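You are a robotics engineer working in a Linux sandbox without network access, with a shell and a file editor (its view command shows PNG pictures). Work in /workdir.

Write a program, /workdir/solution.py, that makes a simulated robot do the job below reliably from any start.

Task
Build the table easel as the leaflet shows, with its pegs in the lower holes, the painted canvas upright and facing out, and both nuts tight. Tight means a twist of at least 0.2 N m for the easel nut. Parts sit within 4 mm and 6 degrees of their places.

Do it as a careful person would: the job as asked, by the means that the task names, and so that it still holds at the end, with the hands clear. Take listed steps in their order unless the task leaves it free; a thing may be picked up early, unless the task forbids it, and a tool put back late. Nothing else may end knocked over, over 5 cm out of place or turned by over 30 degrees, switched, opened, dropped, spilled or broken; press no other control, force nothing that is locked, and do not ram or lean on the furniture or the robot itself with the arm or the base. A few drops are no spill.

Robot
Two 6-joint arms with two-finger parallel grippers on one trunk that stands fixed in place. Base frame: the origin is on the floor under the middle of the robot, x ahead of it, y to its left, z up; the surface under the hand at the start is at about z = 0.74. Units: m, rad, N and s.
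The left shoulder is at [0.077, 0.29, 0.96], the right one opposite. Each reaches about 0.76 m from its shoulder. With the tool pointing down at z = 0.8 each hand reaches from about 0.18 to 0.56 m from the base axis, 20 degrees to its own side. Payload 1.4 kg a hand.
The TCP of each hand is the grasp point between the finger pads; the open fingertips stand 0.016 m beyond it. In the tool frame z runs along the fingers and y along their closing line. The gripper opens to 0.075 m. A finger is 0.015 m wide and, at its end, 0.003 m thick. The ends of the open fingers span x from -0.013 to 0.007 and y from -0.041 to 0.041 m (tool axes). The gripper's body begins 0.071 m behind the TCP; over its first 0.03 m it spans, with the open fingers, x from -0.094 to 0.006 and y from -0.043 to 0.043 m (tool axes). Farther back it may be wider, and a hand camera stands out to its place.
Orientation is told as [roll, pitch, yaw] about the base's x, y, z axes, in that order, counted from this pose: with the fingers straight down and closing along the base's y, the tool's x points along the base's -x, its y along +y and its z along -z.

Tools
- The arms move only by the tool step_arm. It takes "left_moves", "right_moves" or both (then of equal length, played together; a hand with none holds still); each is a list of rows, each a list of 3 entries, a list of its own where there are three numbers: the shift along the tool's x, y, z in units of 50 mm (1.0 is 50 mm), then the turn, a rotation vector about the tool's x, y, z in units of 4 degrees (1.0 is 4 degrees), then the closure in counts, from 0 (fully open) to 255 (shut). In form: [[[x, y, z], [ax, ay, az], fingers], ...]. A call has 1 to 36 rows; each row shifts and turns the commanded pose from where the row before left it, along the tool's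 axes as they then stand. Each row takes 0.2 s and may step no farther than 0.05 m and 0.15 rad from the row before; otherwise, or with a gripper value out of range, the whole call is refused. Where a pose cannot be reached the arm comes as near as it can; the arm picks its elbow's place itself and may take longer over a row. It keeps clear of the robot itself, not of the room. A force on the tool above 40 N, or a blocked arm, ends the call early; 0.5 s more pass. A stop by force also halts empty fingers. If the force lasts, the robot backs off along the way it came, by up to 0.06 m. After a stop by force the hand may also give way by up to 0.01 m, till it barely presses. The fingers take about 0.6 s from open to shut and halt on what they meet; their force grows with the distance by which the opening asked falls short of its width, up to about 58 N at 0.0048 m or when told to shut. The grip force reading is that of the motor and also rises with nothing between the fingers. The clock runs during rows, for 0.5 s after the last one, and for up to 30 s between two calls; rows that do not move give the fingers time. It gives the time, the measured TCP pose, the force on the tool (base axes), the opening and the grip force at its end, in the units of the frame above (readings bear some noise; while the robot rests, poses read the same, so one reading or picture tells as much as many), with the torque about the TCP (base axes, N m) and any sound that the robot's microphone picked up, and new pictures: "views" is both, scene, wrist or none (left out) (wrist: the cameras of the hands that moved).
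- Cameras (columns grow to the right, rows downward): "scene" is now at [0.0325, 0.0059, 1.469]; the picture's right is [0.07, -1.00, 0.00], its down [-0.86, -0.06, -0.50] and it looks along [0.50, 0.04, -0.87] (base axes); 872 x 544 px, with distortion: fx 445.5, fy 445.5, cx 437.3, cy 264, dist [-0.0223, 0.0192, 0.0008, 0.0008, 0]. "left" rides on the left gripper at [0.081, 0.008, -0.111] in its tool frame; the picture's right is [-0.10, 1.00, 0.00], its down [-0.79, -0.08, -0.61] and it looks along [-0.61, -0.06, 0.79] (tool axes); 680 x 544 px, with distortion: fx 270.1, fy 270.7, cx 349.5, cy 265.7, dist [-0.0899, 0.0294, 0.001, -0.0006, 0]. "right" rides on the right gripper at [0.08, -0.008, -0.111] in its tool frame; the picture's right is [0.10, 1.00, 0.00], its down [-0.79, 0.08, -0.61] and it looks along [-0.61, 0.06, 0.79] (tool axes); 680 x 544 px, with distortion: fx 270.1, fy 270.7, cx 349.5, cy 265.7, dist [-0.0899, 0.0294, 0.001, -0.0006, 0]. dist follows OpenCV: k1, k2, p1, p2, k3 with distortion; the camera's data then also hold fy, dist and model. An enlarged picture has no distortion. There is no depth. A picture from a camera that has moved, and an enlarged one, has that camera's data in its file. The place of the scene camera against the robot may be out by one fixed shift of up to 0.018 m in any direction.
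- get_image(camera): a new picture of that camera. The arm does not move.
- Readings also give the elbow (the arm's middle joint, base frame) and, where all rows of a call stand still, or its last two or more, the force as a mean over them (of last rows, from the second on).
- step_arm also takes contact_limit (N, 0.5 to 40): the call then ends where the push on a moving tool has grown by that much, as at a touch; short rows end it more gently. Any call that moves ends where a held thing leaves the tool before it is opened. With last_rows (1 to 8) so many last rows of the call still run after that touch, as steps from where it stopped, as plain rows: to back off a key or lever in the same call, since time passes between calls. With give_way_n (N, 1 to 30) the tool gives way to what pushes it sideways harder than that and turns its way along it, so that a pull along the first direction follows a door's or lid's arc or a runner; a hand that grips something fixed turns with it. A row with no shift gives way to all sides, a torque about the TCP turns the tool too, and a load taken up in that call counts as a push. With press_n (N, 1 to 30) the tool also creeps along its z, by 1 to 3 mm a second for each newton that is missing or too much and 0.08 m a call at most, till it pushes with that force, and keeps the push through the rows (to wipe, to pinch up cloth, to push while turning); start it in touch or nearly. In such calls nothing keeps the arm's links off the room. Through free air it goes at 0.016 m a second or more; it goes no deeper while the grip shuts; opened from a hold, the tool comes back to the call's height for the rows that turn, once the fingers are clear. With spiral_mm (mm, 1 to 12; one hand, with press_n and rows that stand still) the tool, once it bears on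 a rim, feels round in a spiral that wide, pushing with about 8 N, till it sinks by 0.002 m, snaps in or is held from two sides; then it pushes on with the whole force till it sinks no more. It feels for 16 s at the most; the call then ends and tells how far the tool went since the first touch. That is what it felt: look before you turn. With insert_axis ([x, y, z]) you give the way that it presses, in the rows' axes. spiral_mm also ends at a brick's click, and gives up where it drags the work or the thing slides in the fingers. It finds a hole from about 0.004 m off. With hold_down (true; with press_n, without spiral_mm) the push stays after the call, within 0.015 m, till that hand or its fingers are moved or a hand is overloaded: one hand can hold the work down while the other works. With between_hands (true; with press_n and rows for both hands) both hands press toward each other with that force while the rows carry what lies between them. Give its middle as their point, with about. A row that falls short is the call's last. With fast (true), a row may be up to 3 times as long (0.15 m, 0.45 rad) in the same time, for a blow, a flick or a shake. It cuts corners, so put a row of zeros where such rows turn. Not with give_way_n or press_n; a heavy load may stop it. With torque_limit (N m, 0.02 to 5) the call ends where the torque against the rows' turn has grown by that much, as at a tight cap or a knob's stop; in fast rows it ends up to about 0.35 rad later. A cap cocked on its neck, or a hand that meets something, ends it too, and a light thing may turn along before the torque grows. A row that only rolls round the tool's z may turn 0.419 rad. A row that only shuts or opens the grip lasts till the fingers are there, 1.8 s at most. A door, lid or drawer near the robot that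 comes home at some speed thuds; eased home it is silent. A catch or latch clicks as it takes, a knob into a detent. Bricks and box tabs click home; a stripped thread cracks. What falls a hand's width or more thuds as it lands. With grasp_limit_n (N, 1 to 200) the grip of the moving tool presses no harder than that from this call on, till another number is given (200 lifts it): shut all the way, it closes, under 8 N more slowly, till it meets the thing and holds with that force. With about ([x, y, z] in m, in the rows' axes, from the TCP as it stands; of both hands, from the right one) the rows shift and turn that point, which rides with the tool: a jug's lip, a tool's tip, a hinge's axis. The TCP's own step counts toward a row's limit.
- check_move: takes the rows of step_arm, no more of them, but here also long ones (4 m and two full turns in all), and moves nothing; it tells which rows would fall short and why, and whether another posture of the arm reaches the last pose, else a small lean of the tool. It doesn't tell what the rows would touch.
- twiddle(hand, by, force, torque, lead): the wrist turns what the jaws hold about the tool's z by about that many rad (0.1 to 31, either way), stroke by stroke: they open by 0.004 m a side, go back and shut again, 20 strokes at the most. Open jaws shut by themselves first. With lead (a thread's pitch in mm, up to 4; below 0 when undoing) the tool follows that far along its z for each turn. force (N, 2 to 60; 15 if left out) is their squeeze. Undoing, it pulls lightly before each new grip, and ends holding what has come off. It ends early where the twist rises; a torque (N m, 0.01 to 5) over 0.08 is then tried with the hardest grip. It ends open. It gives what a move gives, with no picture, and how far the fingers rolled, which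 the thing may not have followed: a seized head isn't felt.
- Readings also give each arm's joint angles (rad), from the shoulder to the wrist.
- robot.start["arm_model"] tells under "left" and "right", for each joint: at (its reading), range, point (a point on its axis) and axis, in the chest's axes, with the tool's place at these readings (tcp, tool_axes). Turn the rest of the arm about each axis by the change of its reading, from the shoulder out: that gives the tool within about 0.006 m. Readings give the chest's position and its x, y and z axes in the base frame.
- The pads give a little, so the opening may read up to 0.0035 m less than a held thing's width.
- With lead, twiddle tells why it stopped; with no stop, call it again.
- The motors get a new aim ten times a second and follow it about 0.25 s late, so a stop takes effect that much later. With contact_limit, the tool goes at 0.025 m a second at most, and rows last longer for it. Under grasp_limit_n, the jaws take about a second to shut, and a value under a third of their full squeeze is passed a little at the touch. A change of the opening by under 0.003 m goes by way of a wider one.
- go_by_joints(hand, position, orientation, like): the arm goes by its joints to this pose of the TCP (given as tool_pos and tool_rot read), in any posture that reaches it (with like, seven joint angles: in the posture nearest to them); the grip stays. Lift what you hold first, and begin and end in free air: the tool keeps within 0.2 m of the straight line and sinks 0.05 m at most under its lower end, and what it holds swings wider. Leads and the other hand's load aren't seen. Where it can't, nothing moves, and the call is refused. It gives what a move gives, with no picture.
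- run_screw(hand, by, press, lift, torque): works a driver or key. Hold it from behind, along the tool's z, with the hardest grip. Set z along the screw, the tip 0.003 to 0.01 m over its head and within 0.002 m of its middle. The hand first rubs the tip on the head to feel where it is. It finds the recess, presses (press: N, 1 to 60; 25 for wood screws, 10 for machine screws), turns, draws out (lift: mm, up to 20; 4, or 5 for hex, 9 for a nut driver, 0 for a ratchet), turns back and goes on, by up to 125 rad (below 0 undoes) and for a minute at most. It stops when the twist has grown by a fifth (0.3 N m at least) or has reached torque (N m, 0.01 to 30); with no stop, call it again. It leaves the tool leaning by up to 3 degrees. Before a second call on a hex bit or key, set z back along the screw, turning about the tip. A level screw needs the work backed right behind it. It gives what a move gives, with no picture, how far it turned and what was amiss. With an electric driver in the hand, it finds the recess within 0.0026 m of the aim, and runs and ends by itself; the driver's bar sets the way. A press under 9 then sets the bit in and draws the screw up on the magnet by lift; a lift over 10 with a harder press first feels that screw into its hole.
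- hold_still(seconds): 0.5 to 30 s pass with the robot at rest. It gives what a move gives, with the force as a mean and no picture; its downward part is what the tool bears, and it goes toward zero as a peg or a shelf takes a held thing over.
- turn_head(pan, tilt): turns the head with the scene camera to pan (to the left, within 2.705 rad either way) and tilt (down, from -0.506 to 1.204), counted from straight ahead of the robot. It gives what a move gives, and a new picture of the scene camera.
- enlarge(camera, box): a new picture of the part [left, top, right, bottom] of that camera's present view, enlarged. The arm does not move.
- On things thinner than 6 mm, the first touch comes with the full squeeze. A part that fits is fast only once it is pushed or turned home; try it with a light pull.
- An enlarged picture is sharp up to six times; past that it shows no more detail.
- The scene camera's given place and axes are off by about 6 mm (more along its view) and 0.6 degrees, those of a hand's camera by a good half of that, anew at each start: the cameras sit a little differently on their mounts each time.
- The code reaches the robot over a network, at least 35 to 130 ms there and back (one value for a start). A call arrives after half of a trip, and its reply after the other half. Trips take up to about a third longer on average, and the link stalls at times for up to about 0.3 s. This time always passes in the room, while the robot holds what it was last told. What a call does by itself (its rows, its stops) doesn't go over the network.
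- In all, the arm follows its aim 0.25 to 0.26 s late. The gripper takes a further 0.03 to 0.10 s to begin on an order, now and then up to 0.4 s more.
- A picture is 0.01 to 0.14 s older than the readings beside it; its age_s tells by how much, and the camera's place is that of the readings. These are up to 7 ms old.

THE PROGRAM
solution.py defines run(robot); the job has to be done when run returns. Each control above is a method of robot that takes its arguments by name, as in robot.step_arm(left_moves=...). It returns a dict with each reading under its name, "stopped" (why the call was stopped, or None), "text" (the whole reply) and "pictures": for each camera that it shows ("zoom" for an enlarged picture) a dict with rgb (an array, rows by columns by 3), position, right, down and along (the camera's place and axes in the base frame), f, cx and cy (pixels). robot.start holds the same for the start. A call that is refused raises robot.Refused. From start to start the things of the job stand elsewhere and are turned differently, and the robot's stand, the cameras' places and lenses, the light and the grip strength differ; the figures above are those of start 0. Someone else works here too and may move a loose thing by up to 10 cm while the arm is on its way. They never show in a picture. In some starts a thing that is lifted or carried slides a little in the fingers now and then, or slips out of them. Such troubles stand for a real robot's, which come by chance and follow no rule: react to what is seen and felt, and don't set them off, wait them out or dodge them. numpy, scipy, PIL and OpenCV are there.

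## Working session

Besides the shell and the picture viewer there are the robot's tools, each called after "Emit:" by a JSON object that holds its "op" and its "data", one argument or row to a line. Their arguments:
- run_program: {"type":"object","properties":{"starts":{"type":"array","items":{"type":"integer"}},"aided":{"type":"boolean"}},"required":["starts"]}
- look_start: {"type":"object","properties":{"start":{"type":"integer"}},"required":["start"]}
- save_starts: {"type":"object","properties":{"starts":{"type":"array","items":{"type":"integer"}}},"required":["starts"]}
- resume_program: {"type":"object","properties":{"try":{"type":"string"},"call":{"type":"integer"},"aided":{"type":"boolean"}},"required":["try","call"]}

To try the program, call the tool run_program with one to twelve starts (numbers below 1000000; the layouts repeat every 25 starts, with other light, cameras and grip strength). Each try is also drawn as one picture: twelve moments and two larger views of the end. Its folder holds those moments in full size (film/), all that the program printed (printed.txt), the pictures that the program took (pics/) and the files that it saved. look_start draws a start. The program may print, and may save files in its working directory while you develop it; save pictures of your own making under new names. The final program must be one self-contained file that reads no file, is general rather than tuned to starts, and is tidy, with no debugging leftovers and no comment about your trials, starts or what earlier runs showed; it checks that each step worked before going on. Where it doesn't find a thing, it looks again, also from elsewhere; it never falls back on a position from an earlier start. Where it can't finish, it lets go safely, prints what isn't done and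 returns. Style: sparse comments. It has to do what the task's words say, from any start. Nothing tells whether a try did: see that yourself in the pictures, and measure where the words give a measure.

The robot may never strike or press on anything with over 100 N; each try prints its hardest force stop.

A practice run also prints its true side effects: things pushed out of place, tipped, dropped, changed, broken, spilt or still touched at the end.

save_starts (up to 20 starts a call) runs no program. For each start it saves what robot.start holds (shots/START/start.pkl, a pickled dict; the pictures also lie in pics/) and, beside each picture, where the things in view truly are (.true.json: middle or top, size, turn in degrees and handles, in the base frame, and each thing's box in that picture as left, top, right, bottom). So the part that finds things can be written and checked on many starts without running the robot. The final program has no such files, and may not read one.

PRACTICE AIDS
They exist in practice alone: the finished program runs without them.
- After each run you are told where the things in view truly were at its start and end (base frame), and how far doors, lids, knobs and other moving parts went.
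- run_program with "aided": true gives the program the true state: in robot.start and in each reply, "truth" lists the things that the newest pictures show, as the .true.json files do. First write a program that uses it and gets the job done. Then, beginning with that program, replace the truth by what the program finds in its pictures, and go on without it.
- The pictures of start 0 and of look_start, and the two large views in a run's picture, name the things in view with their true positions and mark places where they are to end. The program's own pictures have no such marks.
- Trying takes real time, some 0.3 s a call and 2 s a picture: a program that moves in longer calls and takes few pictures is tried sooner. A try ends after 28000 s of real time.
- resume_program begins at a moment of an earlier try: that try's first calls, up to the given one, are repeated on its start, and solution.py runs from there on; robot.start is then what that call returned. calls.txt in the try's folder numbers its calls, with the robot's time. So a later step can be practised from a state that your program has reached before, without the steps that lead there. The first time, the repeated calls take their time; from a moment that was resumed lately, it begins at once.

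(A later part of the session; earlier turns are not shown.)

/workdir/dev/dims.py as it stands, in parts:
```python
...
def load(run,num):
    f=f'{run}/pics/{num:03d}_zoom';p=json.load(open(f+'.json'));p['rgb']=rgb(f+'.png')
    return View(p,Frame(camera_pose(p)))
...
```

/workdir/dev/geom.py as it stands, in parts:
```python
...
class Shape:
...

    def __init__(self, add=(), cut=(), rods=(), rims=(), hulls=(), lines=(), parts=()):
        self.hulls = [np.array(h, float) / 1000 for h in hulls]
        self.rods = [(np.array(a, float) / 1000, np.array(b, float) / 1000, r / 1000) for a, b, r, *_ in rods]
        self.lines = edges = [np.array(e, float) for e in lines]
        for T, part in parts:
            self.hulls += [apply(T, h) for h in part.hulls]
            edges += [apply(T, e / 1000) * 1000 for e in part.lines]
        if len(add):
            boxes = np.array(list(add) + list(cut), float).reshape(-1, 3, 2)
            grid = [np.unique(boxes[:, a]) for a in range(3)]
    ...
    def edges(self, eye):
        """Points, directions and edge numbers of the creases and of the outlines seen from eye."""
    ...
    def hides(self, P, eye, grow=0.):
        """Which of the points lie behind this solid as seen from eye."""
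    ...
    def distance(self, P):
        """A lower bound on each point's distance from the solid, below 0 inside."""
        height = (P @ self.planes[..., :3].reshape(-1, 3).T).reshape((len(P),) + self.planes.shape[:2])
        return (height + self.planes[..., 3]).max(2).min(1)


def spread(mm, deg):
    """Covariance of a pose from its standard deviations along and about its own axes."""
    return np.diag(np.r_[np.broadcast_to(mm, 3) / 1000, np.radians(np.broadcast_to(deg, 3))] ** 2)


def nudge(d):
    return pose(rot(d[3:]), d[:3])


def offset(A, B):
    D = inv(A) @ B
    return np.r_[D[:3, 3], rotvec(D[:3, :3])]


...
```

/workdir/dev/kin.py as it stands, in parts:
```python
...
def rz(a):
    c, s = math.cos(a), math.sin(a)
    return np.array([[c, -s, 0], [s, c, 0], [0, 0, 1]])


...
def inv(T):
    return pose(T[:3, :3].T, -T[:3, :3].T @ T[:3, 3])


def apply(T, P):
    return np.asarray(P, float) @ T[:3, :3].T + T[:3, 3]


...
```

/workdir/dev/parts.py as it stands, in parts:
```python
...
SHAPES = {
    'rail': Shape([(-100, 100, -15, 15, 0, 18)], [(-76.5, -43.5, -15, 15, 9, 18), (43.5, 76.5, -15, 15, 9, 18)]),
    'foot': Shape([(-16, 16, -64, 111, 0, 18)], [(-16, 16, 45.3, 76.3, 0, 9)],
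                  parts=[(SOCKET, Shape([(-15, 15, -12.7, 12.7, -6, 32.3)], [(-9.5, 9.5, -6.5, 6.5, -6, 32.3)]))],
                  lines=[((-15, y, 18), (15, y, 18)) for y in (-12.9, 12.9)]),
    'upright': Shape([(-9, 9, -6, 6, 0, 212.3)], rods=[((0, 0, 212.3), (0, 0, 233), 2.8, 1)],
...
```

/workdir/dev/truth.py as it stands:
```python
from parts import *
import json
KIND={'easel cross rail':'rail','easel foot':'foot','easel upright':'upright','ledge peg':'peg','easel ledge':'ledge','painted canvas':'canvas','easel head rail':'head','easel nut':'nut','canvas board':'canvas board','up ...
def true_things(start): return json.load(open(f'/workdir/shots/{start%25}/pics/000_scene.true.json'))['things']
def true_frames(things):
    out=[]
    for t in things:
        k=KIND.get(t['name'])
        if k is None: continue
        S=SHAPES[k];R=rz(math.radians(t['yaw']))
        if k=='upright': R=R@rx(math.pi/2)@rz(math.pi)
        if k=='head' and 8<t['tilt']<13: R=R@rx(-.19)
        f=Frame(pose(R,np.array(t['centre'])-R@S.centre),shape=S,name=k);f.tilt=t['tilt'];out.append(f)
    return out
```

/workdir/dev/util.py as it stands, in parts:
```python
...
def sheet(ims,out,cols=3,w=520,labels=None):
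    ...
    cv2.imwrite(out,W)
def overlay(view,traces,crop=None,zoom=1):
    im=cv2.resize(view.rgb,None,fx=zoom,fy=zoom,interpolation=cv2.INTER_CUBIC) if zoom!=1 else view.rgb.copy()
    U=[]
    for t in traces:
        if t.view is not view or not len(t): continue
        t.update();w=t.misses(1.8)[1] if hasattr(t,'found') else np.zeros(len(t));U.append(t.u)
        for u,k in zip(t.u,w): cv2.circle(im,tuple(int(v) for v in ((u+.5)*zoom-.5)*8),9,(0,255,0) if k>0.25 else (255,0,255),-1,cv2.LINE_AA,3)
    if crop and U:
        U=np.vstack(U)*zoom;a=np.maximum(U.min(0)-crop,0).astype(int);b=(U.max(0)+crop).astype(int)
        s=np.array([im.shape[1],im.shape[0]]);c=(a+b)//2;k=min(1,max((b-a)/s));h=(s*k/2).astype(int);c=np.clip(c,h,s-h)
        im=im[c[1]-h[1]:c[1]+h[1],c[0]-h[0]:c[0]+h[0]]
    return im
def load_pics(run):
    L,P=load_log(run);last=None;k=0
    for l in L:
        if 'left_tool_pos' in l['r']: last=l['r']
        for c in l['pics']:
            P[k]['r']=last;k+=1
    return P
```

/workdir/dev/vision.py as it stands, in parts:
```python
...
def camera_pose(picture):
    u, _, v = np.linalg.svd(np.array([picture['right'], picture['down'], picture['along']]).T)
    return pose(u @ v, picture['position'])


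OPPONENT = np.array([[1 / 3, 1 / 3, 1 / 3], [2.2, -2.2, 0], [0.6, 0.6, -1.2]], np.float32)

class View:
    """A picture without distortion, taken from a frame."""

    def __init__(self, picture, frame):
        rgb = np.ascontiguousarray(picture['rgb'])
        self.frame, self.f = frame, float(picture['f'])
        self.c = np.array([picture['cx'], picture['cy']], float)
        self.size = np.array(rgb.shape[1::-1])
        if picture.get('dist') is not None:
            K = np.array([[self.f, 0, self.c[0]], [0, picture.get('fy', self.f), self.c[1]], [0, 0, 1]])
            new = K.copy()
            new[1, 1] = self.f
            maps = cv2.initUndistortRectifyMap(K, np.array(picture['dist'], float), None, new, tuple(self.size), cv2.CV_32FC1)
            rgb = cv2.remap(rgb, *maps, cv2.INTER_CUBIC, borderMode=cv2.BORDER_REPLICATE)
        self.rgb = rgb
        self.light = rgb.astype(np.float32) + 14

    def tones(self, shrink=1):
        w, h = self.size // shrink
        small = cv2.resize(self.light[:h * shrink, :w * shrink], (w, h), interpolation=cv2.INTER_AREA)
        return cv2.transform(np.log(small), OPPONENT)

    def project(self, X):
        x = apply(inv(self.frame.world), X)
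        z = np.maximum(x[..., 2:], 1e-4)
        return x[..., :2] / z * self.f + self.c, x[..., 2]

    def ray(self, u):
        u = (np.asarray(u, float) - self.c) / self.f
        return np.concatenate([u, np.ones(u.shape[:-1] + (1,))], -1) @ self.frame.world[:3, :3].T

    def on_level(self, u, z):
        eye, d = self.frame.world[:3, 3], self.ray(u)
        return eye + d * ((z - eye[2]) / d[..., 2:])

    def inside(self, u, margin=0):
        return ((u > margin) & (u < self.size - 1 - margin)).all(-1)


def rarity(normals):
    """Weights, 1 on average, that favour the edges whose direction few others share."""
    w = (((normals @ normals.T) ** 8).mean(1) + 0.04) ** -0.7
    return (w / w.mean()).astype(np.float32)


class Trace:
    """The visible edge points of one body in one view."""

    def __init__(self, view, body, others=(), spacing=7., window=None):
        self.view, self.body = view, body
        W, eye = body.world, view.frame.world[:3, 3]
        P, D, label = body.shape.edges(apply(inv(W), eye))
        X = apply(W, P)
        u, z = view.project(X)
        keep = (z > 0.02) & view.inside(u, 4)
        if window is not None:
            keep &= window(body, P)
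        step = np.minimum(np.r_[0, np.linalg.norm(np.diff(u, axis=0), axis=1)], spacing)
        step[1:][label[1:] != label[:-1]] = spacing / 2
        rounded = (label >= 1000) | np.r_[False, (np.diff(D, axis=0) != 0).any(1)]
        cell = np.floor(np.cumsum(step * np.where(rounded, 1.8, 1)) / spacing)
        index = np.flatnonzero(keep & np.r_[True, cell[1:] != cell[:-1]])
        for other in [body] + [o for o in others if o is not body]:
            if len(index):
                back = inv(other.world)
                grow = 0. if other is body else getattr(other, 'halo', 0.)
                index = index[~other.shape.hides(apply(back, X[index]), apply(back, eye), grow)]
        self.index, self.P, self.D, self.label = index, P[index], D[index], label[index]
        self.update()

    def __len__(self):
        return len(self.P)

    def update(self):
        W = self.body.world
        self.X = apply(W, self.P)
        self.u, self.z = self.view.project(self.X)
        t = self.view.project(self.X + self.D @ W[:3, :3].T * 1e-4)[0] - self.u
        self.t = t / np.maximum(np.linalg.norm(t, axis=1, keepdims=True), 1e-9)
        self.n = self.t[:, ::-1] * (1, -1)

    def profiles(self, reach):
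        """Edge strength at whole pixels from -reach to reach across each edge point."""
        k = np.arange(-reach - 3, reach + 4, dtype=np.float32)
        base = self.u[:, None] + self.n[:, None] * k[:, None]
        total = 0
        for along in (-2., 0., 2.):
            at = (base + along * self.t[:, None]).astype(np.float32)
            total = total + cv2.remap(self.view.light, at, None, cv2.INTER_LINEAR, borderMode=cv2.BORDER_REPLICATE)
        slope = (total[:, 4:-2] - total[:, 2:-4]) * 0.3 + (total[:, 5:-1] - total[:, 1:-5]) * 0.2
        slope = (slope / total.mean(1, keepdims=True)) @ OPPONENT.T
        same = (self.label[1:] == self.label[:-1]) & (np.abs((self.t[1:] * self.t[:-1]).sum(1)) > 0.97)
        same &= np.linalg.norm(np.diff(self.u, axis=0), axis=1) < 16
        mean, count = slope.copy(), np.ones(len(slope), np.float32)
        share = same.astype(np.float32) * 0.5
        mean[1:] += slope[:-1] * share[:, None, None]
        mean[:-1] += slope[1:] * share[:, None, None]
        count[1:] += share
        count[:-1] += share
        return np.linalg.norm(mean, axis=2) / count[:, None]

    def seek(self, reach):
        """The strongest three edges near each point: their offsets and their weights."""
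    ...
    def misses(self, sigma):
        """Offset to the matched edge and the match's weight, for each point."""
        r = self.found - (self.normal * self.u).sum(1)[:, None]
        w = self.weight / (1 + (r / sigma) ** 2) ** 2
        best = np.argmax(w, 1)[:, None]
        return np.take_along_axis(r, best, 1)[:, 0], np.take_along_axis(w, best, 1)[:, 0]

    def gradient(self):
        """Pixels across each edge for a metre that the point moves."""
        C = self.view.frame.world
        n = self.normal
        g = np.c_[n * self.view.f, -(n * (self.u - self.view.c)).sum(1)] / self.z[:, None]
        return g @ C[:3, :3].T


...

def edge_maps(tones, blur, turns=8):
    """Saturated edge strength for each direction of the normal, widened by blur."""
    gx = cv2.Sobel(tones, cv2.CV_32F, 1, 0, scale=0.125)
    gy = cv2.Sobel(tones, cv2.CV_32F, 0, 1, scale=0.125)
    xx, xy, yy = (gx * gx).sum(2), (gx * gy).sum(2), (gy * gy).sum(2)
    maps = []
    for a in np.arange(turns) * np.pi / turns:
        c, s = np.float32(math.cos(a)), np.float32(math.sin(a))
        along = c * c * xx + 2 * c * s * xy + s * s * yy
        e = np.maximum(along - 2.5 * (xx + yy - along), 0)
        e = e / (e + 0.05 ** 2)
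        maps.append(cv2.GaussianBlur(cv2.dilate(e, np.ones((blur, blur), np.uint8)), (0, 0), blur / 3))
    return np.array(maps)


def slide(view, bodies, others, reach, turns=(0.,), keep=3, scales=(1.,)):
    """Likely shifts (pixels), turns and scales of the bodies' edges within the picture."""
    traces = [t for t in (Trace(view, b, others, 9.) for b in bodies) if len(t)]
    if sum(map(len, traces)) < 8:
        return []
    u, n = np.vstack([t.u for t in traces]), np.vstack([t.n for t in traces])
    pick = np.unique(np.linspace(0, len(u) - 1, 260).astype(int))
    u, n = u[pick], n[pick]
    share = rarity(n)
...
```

```bash
cd /workdir; python - <<'E'
import sys,pickle;sys.path.insert(0,'dev')
from util import *
S=[pickle.load(open(f'runs/011_start{s}/survey.pkl','rb')) for s in(6,9,10,11)]
sheet([s[0]['rgb'][:400] for s in S],'pics/s1.png',2,800)
for p in S[0]:print({k:v for k,v in p.items() if k!='rgb'})
E
```

```text
{'position': array([4.0600e-02, 1.0000e-04, 1.4769e+00]), 'right': array([ 5.e-04, -1.e+00,  0.e+00]), 'down': array([-8.136e-01, -4.000e-04, -5.814e-01]), 'along': array([ 5.814e-01,  3.000e-04, -8.136e-01]), 'f': 421.5, 'cx': 437.3, 'cy': 264.0, 'fy': 421.5, 'dist': array([-0.0223,  0.0192,  0.0008,  0.0008,  0.    ]), 'model': 'radial', 'age_s': 0.03}
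{'position': array([4.0600e-02, 1.0000e-04, 1.4769e+00]), 'right': array([ 6.e-04, -1.e+00,  0.e+00]), 'down': array([-8.136e-01, -5.000e-04, -5.814e-01]), 'along': array([ 5.814e-01,  3.000e-04, -8.136e-01]), 'f': 1291.8, 'cx': 1216.8, 'cy': 495.3, 'age_s': 0.02}
{'position': array([4.0600e-02, 1.0000e-04, 1.4769e+00]), 'right': array([ 6.e-04, -1.e+00,  0.e+00]), 'down': array([-8.136e-01, -5.000e-04, -5.814e-01]), 'along': array([ 5.814e-01,  3.000e-04, -8.136e-01]), 'f': 1292.2, 'cx': 438.9, 'cy': 494.6, 'age_s': 0.03}
{'position': array([4.0600e-02, 1.0000e-04, 1.4769e+00]), 'right': array([ 6.e-04, -1.e+00,  0.e+00]), 'down': array([-8.136e-01, -5.000e-04, -5.814e-01]), 'along': array([ 5.814e-01,  3.000e-04, -8.136e-01]), 'f': 1294.5, 'cx': -340.2, 'cy': 495.4, 'age_s': 0.04}
{'position': array([4.0600e-02, 1.0000e-04, 1.4769e+00]), 'right': array([ 6.e-04, -1.e+00,  0.e+00]), 'down': array([-8.136e-01, -5.000e-04, -5.814e-01]), 'along': array([ 5.814e-01,  3.000e-04, -8.136e-01]), 'f': 1291.8, 'cx': 1216.8, 'cy': 13.9, 'age_s': 0.03}
{'position': array([4.0600e-02, 1.0000e-04, 1.4769e+00]), 'right': array([ 6.e-04, -1.e+00,  0.e+00]), 'down': array([-8.136e-01, -5.000e-04, -5.814e-01]), 'along': array([ 5.814e-01,  3.000e-04, -8.136e-01]), 'f': 1293.3, 'cx': 438.9, 'cy': 13.5, 'age_s': 0.04}
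{'position': array([4.0600e-02, 1.0000e-04, 1.4769e+00]), 'right': array([ 6.e-04, -1.e+00,  0.e+00]), 'down': array([-8.136e-01, -5.000e-04, -5.814e-01]), 'along': array([ 5.814e-01,  3.000e-04, -8.136e-01]), 'f': 1294.5, 'cx': -340.2, 'cy': 13.9, 'age_s': 0.03}
```

View /workdir/pics/s1.png

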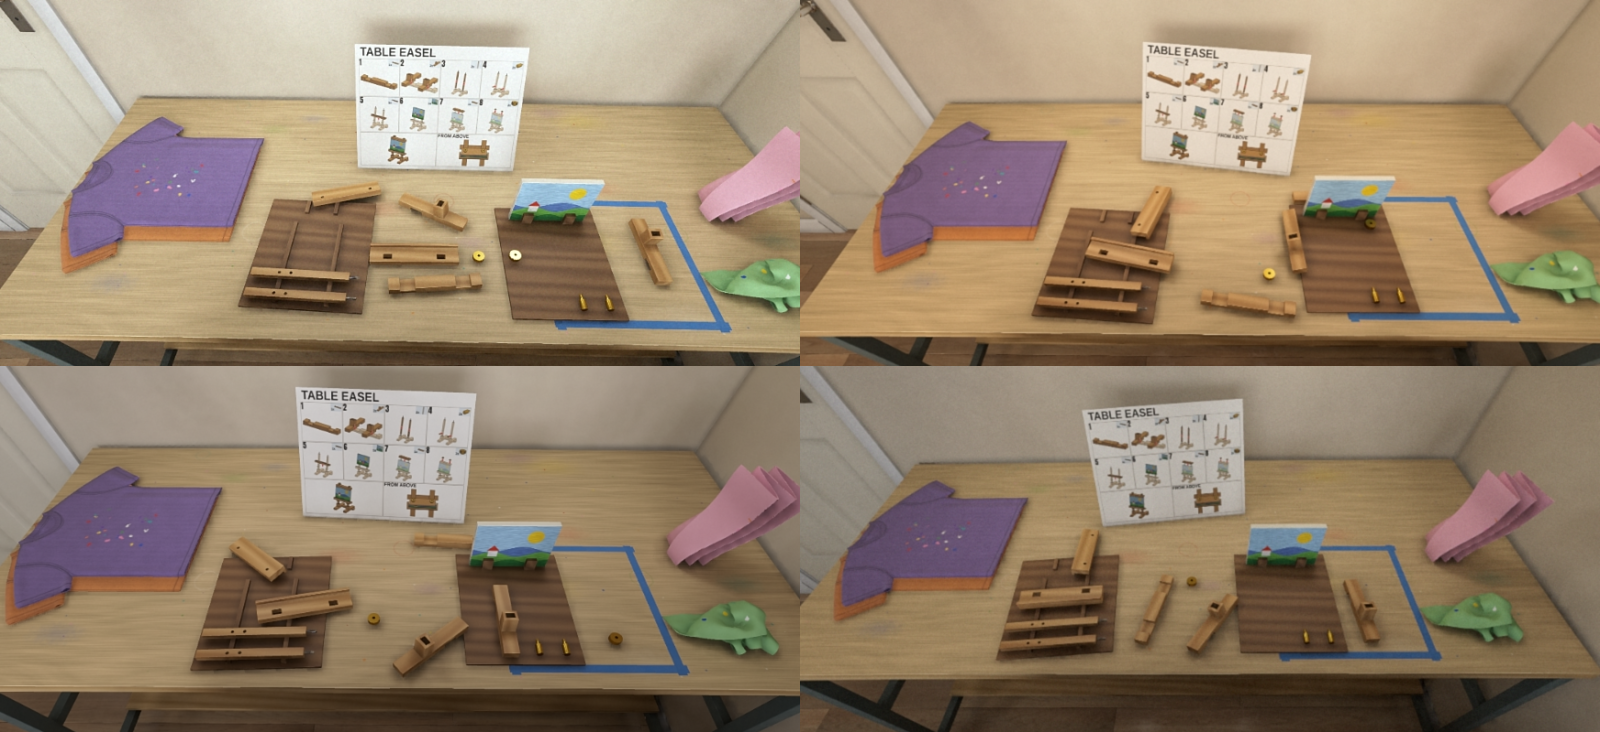

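```bash
cd /workdir; cp dev/vision.py dev/vision_old.py; python - <<'E'
s=open('dev/vision.py').read()
a=s.index('class View:');b=s.index('def rarity')
view='''class View:
    """A picture without distortion, taken from the pose T."""

    def __init__(self, picture, T):
        rgb = np.ascontiguousarray(picture['rgb'])
        self.T, self.f = T, float(picture['f'])
        self.c = np.array([picture['cx'], picture['cy']], float)
        self.size = np.array(rgb.shape[1::-1])
        if picture.get('dist') is not None:
            K = np.array([[self.f, 0, self.c[0]], [0, picture.get('fy', self.f), self.c[1]], [0, 0, 1]])
            new = K.copy()
            new[1, 1] = self.f
            maps = cv2.initUndistortRectifyMap(K, np.array(picture['dist'], float), None, new, tuple(self.size), cv2.CV_32FC1)
            rgb = cv2.remap(rgb, *maps, cv2.INTER_CUBIC, borderMode=cv2.BORDER_REPLICATE)
        self.rgb = rgb
        self.light = rgb.astype(np.float32) + 14

    @property
    def eye(self):
        return self.T[:3, 3]

    def project(self, X):
        x = (X - self.eye) @ self.T[:3, :3]
        return x[..., :2] / np.maximum(x[..., 2:], 1e-4) * self.f + self.c, x[..., 2]

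    def ray(self, u):
        u = (np.asarray(u, float) - self.c) / self.f
        return np.concatenate([u, np.ones(u.shape[:-1] + (1,))], -1) @ self.T[:3, :3].T

    def on_level(self, u, z):
        d = self.ray(u)
        return self.eye + d * ((z - self.eye[2]) / d[..., 2:])

    def inside(self, u, margin=0):
        return ((u > margin) & (u < self.size - 1 - margin)).all(-1)


def stitch(tiles):
    """One picture from enlarged parts of the same view."""
    f = np.mean([t['f'] for t in tiles])
    boxes = np.array([[(np.array(k) - (t['cx'], t['cy'])) * f / t['f'] for k in ((0, 0), t['rgb'].shape[1::-1])] for t in tiles])
    low = boxes[:, 0].min(0)
    size = tuple(int(k) - 1 for k in boxes[:, 1].max(0) - low)
    total = np.zeros(size[::-1] + (4,), np.float32)
    for t, box in zip(tiles, boxes):
        h, w = t['rgb'].shape[:2]
        fade = np.outer(*[np.clip(np.minimum(np.arange(n), np.arange(n)[::-1]) / 20, 1e-3, 1) for n in (h, w)])
        layer = (np.dstack([t['rgb'], np.ones((h, w))]) * fade[..., None]).astype(np.float32)
        total += cv2.warpAffine(layer, np.c_[np.eye(2) * f / t['f'], box[0] - low], size)
    rgb = (total[..., :3] / np.maximum(total[..., 3:], 1e-6)).round().astype(np.uint8)
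    return dict(tiles[0], rgb=rgb, f=f, cx=-low[0], cy=-low[1])


'''
s=s[:a]+view+s[b:s.index('class Trace:')]+'''class Trace:
    """The edge points that a view shows of some solids, given as (pose, shape), in the frame W that they move with."""

    def __init__(self, view, W, solids, others=(), spacing=7.):
        self.view = view
        screens = [(inv(T), shape, 0.) for T, shape in solids] + [(inv(T), shape, shape.halo) for T, shape in others]
        found = []
        for k, (T, shape) in enumerate(solids):
            P, D, label = shape.edges(apply(inv(T), view.eye))
            X = apply(T, P)
            u, z = view.project(X)
            step = np.minimum(np.r_[0, np.linalg.norm(np.diff(u, axis=0), axis=1)], spacing)
            step[1:][label[1:] != label[:-1]] = spacing / 2
            rounded = (label >= 1000) | np.r_[False, (np.diff(D, axis=0) != 0).any(1)]
            cell = np.floor(np.cumsum(step * np.where(rounded, 1.8, 1)) / spacing)
            keep = (z > 0.02) & view.inside(u, 4) & np.r_[True, cell[1:] != cell[:-1]]
            found.append(np.c_[X, D @ T[:3, :3].T, label + 2000 * k][keep])
        found = np.vstack(found)
        for back, shape, halo in screens:
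            if len(found):
                found = found[~shape.hides(apply(back, found[:, :3]), apply(back, view.eye), halo)]
        self.P, self.D, self.label = apply(inv(W), found[:, :3]), found[:, 3:6] @ W[:3, :3], found[:, 6]
        self.place(W)

    def __len__(self):
        return len(self.P)

    def place(self, W):
        self.W, self.X = W, apply(W, self.P)
        self.u, self.z = self.view.project(self.X)
        t = self.view.project(self.X + self.D @ W[:3, :3].T * 1e-4)[0] - self.u
        self.t = t / np.maximum(np.linalg.norm(t, axis=1, keepdims=True), 1e-9)
        self.n = self.t[:, ::-1] * (1, -1)

'''+s[s.index('    def profiles'):s.index('    def gradient')]+'''    def rates(self, n):
        """Pixels that each point moves along n for a nudge of the frame."""
        g = np.c_[n * self.view.f, -(n * (self.u - self.view.c)).sum(1)] / self.z[:, None]
        g = g @ self.view.T[:3, :3].T @ self.W[:3, :3]
        return np.c_[g, np.cross(self.P, g)]


class Fit:
    """Moves a frame, expected at prior with covariance cov, till the edges of its solids lie on edges in the view."""

    def __init__(self, view, prior, cov, solids, others=(), reaches=(10, 6, 4, 3), start=None):
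        info, W = np.linalg.inv(cov), prior if start is None else start
        self.prior, self.cov, self.seen = prior, cov, np.zeros((6, 6))
        self.count = self.total = self.quality = 0
        for reach in reaches:
            t = self.trace = Trace(view, W, [(W @ T, shape) for T, shape in solids], others)
            if len(t) < 6:
                break
            t.seek(reach)
            for sigma in (reach * 0.6, reach * 0.45, reach * 0.4):
                r, w = t.misses(sigma)
                J = t.rates(t.normal)
                w = w / (sigma * 0.7) ** 2 / max(1., len(t) / 60.) ** 0.5
                self.seen = J.T @ (J * w[:, None])
                W = W @ nudge(np.linalg.solve(self.seen + info, J.T @ (w * r) - info @ offset(prior, W)))
                t.place(W)
        else:
            self.count, self.total = len(t), np.minimum(t.misses(1.8)[1] * 2.2, 1) @ rarity(t.n)
            self.quality = self.total / self.count
        self.W = W
        self.cost = offset(prior, W) @ info @ offset(prior, W)
        self.merit = self.total * (0.5 + self.quality) - 0.5 * self.cost


'''+s[s.index('def edge_maps'):s.index('def slide')]+'''def slide(trace, reach, turns, keep):
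    """The likeliest places in the picture for a trace's points, after a shift and a turn."""
    view = trace.view
    pick = np.unique(np.linspace(0, len(trace) - 1, 260).astype(int))
    u, n = trace.u[pick], trace.n[pick]
    k = 1 if reach < 16 else 2 if reach < 45 else 3 if reach < 90 else 4
    R = int(reach / k) + 1
    low = np.maximum(u.min(0) - reach - 40, 0).astype(int)
    w, h = (np.minimum(u.max(0) + reach + 40, view.size).astype(int) - low) // k
    small = cv2.resize(view.light[low[1]:low[1] + h * k, low[0]:low[0] + w * k], (w, h), interpolation=cv2.INTER_AREA)
    maps = edge_maps(cv2.transform(np.log(small), OPPONENT), 3)
    maps = np.pad([m - 0.7 * cv2.blur(m, (21, 21)) for m in maps], ((0, 0), (R, R), (R, R)))
    middle, share, found = u.mean(0), rarity(n), []
    for turn in turns:
        bins = np.round((np.arctan2(n[:, 1], n[:, 0]) + turn) / np.pi * 8).astype(int) % 8
        at = np.round(((u - middle) @ rz(turn)[:2, :2].T + middle - low + 0.5) / k - 0.5).astype(int)
        score = np.zeros((2 * R + 1, 2 * R + 1), np.float32)
        for (x, y), j, weight in zip(at, bins, share):
            if 0 <= x < w and 0 <= y < h:
                score += weight * maps[j, y:y + 2 * R + 1, x:x + 2 * R + 1]
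        found += [(score[y, x], np.array([x - R, y - R]) * k, turn) for y, x in peaks(score, 5, keep)]
    best = []
    for _, d, turn in sorted(found, key=lambda c: -c[0]):
        if len(best) < keep and all(np.linalg.norm(d - o[0]) > 4 * k or abs(turn - o[1]) > 0.12 for o in best):
            best.append((d, turn))
    return [(trace.u - middle) @ rz(turn)[:2, :2].T + middle + d for d, turn in best]


def peaks(score, width, keep):
    at = np.argwhere(score == cv2.dilate(score, np.ones((width, width), np.uint8)))
    return at[np.argsort(-score[tuple(at.T)])[:keep]]


def carry(trace, target, prior, cov):
    """The pose that brings a trace's points near the target pixels."""
    info, W = np.linalg.inv(cov), prior
    for _ in range(4):
        trace.place(W)
        J = np.vstack([trace.rates(np.tile(n, (len(trace), 1))) for n in np.eye(2)])
        w = 4 / len(trace)
        W = W @ nudge(np.linalg.solve(w * J.T @ J + info, w * J.T @ (target - trace.u).T.ravel() - info @ offset(prior, W)))
    return W


def search(view, prior, cov, solids, others=(), keep=3):
    """Like Fit, but from as far off as cov allows: tries the likeliest shifts and turns and keeps the best."""
    trace = Trace(view, prior, [(prior @ T, shape) for T, shape in solids], others, 8.)
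    if len(trace) < 6:
        return Fit(view, prior, cov, solids, others, (3,))
    Jx, Jy = [trace.rates(np.tile(n, (len(trace), 1))) for n in np.eye(2)]
    doubt = math.sqrt(max(((J @ cov) * J).sum(1).mean() for J in (Jx, Jy)))
    if doubt < 2.2:
        return Fit(view, prior, cov, solids, others, (6, 4, 3))
    arm = trace.u - trace.u.mean(0)
    spin = (arm[:, :1] * Jy - arm[:, 1:] * Jx).sum(0) / (arm ** 2).sum()
    turn, step = min(0.45, 2.2 * math.sqrt(spin @ cov @ spin)), max(0.03, 4 / np.abs(arm).max())
    turns = np.arange(-int(turn / step + 0.5), int(turn / step + 0.5) + 1) * step
    starts = [carry(trace, target, prior, cov) for target in slide(trace, min(160, 3 * doubt), turns, keep)]
    return max((Fit(view, prior, cov, solids, others, (10, 7, 4, 3), W) for W in starts + [prior]), key=lambda f: f.merit)
'''
open('dev/vision.py','w').write(s)
g=open('dev/geom.py').read()
g=g.replace("hulls=(), lines=(), parts=()):\n","hulls=(), lines=(), parts=(), halo=0.):\n        self.halo = halo / 1000\n")
open('dev/geom.py','w').write(g)
u=open('dev/util.py').read()
u=u[:u.index('def overlay')]+'''def overlay(view,traces,crop=None,zoom=1):
    im=cv2.resize(view.rgb,None,fx=zoom,fy=zoom,interpolation=cv2.INTER_CUBIC) if zoom!=1 else view.rgb.copy()
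    U=[]
    for t in traces:
        if not len(t): continue
        w=t.misses(1.8)[1] if hasattr(t,'found') else np.zeros(len(t));U.append(t.u)
        for u,k in zip(t.u,w): cv2.circle(im,tuple(int(v) for v in ((u+.5)*zoom-.5)*8),9,(0,255,0) if k>0.25 else (255,0,255),-1,cv2.LINE_AA,3)
    if crop and U:
        U=np.vstack(U)*zoom;a=np.maximum(U.min(0)-crop,0).astype(int);b=(U.max(0)+crop).astype(int)
        s=np.array([im.shape[1],im.shape[0]]);c=(a+b)//2;k=min(1,max((b-a)/s));h=(s*k/2).astype(int);c=np.clip(c,h,s-h)
        im=im[c[1]-h[1]:c[1]+h[1],c[0]-h[0]:c[0]+h[0]]
    return im
'''+u[u.index('def load_pics'):]
open('dev/util.py','w').write(u)
E
cat > /tmp/gt.py <<'E'
import sys;sys.path.insert(0,'/workdir/dev')
from vision import *
from util import *
from truth import *
np.set_printoptions(precision=2,suppress=True,linewidth=170)
I=np.eye(4);ims=[];out={}
for s in(0,3,4,6,7,8,9,10,11):
    S=pickle.load(open(f'runs/011_start{s}/survey.pkl','rb'));p=stitch(S[1:]);v=View(p,camera_pose(p));B=true_frames(true_things(s))
    flat=[b for b in B if b.tilt in(0,90)]
    F=search(v,v.T,spread(9,.6),[(inv(v.T)@b.T,b.shape) for b in flat]);v.T=v.T@inv(F.W)@v.T
    tr=[];q=[]
    for b in B:
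        O=[(o.T,o.shape) for o in B if o is not b];t=1 if b in flat else max(b.tilt,2)
        F=search(v,b.T,spread(2+t/4,(t,t,2)),[(I,b.shape)],O);b.T=F.W;tr.append(F.trace);q.append(f'{b.name[:4]}{F.quality:.2f}/{F.count}')
    print(s,*q);ims.append(overlay(v,tr));out[s]=(p,v.T,[(b.name,b.T) for b in B])
pickle.dump(out,open('/tmp/gt.pkl','wb'))
sheet([i[130:900,450:2000] for i in(ims[0],ims[7])],'pics/s1.png',1,1550)
E
time python /tmp/gt.py
```

```text
0 rail0.88/169 foot0.93/188 upri0.91/217 peg0.98/39 foot0.96/195 upri0.95/207 peg0.94/42 ledg0.94/265 canv0.92/145 head0.99/150 nut0.80/54 nut0.99/72 canv0.90/323 upri0.93/590
3 rail0.96/182 foot0.93/158 upri0.93/211 peg0.96/40 foot0.95/197 upri0.97/204 peg0.96/43 ledg0.92/256 canv0.91/143 head0.97/157 nut0.98/49 nut0.98/61 upri0.92/523 canv0.93/366
4 rail0.97/187 foot0.93/198 upri0.93/227 peg0.93/41 foot0.94/174 upri0.94/214 peg0.94/43 ledg0.86/315 canv1.00/149 head1.00/143 nut0.96/61 nut1.00/62 canv0.90/385 upri0.89/631
6 rail0.98/201 foot0.97/175 upri0.98/197 peg0.95/39 foot0.95/188 upri0.96/191 peg0.95/43 ledg0.89/274 canv0.98/181 head1.00/127 nut1.00/57 nut0.94/59 upri0.93/564
7 rail0.95/202 foot0.97/159 upri0.95/208 peg0.94/37 foot0.95/163 upri0.94/201 peg0.93/40 ledg0.87/299 canv1.00/141 head0.99/139 nut0.98/54 nut0.99/59 canv0.92/357 upri0.94/547
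8 rail0.97/173 foot0.93/190 upri0.95/213 peg0.95/40 foot0.96/160 upri0.98/204 peg0.93/39 ledg0.97/254 canv1.00/143 head0.97/131 nut0.95/72 nut0.96/58 canv0.91/336 upri0.93/603
9 rail0.98/204 foot0.99/32 upri0.93/204 peg0.95/39 foot0.96/179 upri0.98/194 peg0.93/36 ledg0.85/289 canv1.00/146 head0.99/130 nut0.98/61 nut0.99/55 canv0.90/288 upri0.92/533
10 rail0.96/103 foot0.95/195 upri0.92/195 peg0.98/37 foot0.94/178 upri0.97/190 peg0.99/39 ledg0.88/275 canv0.97/174 head0.98/123 nut0.99/57 nut0.97/60 upri0.91/480
11 rail0.91/178 foot0.93/185 upri0.96/197 peg0.95/39 foot0.97/183 upri0.92/188 peg0.97/39 ledg0.87/241 canv0.90/177 head0.99/114 nut0.99/52 upri0.89/471
real	0m23.789s
user	0m27.598s
sys	0m1.103s
```

View /workdir/pics/s1.png

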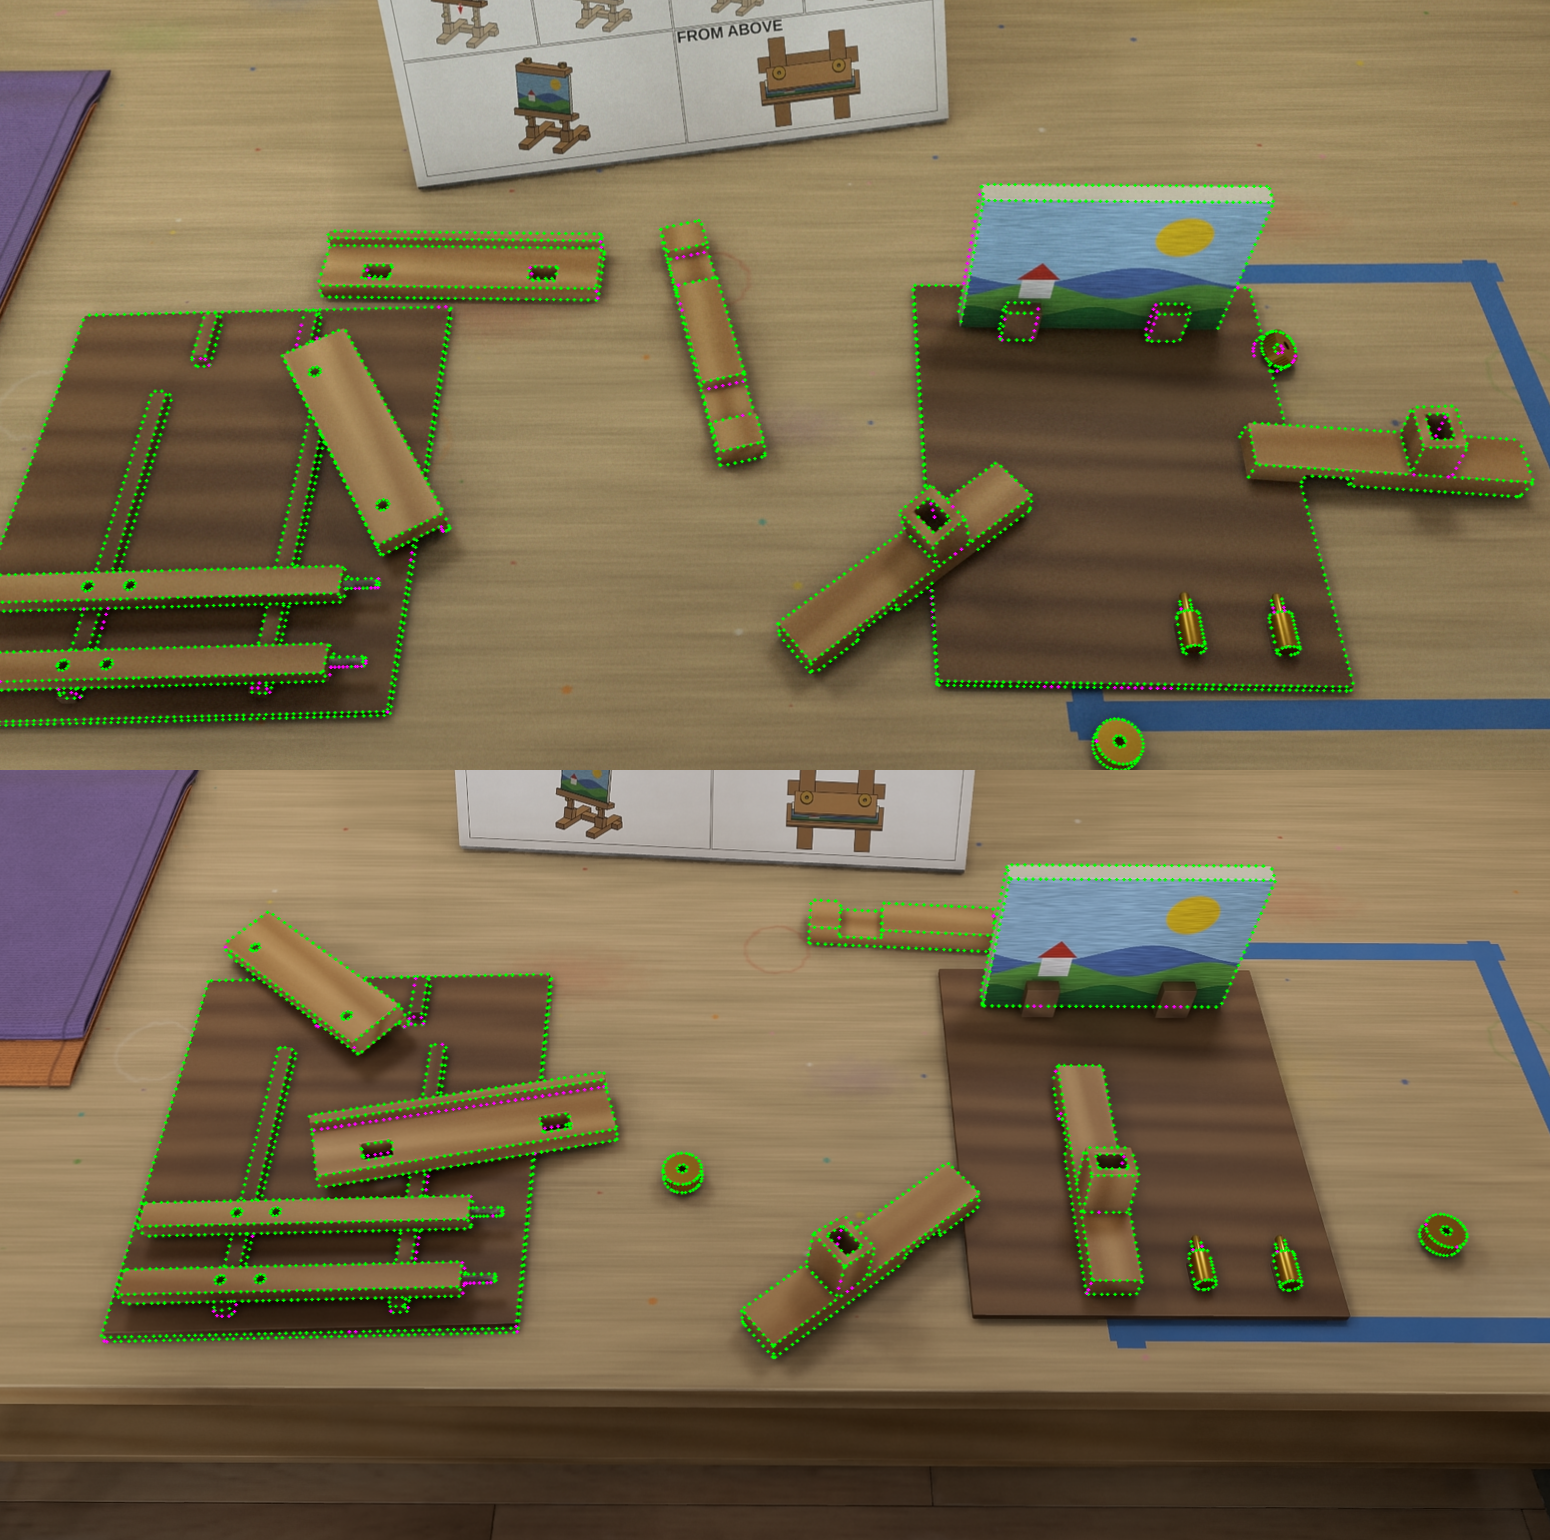

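```bash
cd /workdir; cat > /tmp/col.py <<'E'
import sys;sys.path.insert(0,'/workdir/dev')
from vision import *
from util import *
from truth import *
np.set_printoptions(precision=2,suppress=True,linewidth=170)
G=pickle.load(open('/tmp/gt.pkl','rb'));ims=[]
for s,(p,T,B) in G.items():
    v=View(p,T);L=np.log(cv2.GaussianBlur(v.light,(0,0),1.5));F=np.dstack([L[...,1],L[...,0]-L[...,1],L[...,1]-L[...,2]])
    def at(X): u=v.project(X)[0].astype(int);u=u[v.inside(u)];return F[u[:,1],u[:,0]]
    rng=np.random.default_rng(0);X=rng.uniform((.4,-.5,.74),(.8,.5,.74),(3000,3));X=X[np.all([SHAPES[n].distance(apply(inv(W),X))>.03 for n,W in B],0)];t=at(X);m=np.median(t,0)
    o=[f'{s} table {m} sd {1.48*np.median(abs(t-m),0)}']
    for k,lo,hi in(('rail',(-40,-12,18),(40,12,18)),('foot',(-12,30,18),(12,105,18)),('ledge',(-40,-20,12),(40,10,12)),('head',(-50,-25,12),(50,10,12)),('nut',(5,-6,14),(10,6,14)),('upright board',(-40,-40,6),(40,90,6))):
        o+=[f'{k[:3]}{np.median(at(apply(W,rng.uniform(lo,hi,(200,3))/1e3)),0)-m}' for n,W in B if n==k]
    print(*o)
    if s in(0,6,10,11): ims.append(np.clip((F-m)*(100,600,300)+128,0,255).astype(np.uint8)[130:900,450:2000][...,[1,0,2]])
sheet(ims,'pics/s1.png',2,800)
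E
python /tmp/col.py
```

```text
0 table [5.01 0.12 0.29] sd [0.06 0.01 0.01] rai[-0.11  0.1   0.13] foo[-0.23  0.13  0.13] foo[-0.33  0.14  0.1 ] led[-0.12  0.11  0.12] hea[-0.08  0.08  0.07] nut[-0.62  0.21  0.38] nut[-0.18  0.13  0.73] upr[-0.56  0.11 -0.01]
3 table [5.02 0.15 0.27] sd [0.07 0.01 0.01] rai[-0.08  0.09  0.14] foo[-0.23  0.09  0.1 ] foo[-0.24  0.12  0.13] led[-0.1   0.09  0.1 ] hea[-0.05  0.08  0.08] nut[-0.3   0.12  0.7 ] nut[ 0.21 -0.    0.56] upr[-0.5   0.13  0.09]
4 table [4.92 0.15 0.3 ] sd [0.09 0.01 0.02] rai[-0.1   0.1   0.13] foo[-0.17  0.1   0.06] foo[-0.17  0.1   0.05] led[-0.17  0.11  0.11] hea[-0.06  0.12  0.19] nut[-0.51  0.03  0.58] nut[-0.13  0.13  0.75] upr[-0.62  0.12  0.06]
6 table [5.19 0.11 0.24] sd [0.14 0.02 0.02] rai[-0.13  0.09  0.12] foo[-0.11  0.11  0.17] foo[-0.27  0.15  0.19] led[-0.15  0.11  0.14] hea[-0.09  0.11  0.18] nut[0.21 0.   0.58] nut[ 0.4  -0.11 -0.11] upr[-0.51  0.12  0.01]
7 table [5.08 0.15 0.31] sd [0.07 0.01 0.02] rai[-0.16  0.09  0.11] foo[-0.28  0.13  0.13] foo[-0.2   0.13  0.17] led[-0.1   0.09  0.09] hea[-0.12  0.12  0.18] nut[-0.76 -0.04  0.8 ] nut[0.18 0.02 0.68] upr[-0.56  0.12  0.07]
8 table [4.96 0.2  0.33] sd [0.06 0.01 0.01] rai[-0.11  0.1   0.13] foo[-0.22  0.13  0.11] foo[-0.24  0.13  0.08] led[-0.23  0.12  0.11] hea[-0.1   0.11  0.16] nut[-0.35  0.15  0.71] nut[-0.59  0.2   0.73] upr[-0.57  0.11 -0.02]
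9 table [5.15 0.19 0.33] sd [0.05 0.01 0.01] rai[-0.17  0.1   0.12] foo[ 0.01 -0.32 -0.39] foo[-0.23  0.13  0.15] led[-0.1   0.08  0.07] hea[-0.13  0.11  0.16] nut[ 0.2  -0.    0.61] nut[-0.68  0.    0.72] upr[-0.58  0.12  0.06]
10 table [4.98 0.14 0.26] sd [0.09 0.01 0.01] rai[-0.03  0.09  0.13] foo[-0.18  0.11  0.1 ] foo[-0.14  0.09  0.05] led[-0.11  0.1   0.1 ] hea[-0.03  0.1   0.14] nut[-0.23  0.14  0.73] nut[-0.54  0.22  0.75] upr[-0.52  0.12  0.06]
11 table [4.87 0.17 0.3 ] sd [0.14 0.02 0.02] rai[-0.06  0.09  0.11] foo[-0.18  0.13  0.13] foo[-0.17  0.13  0.13] led[-0.04  0.09  0.08] hea[-0.03  0.11  0.17] nut[-0.34  0.15  0.7 ] upr[-0.47  0.11  0.07]
```

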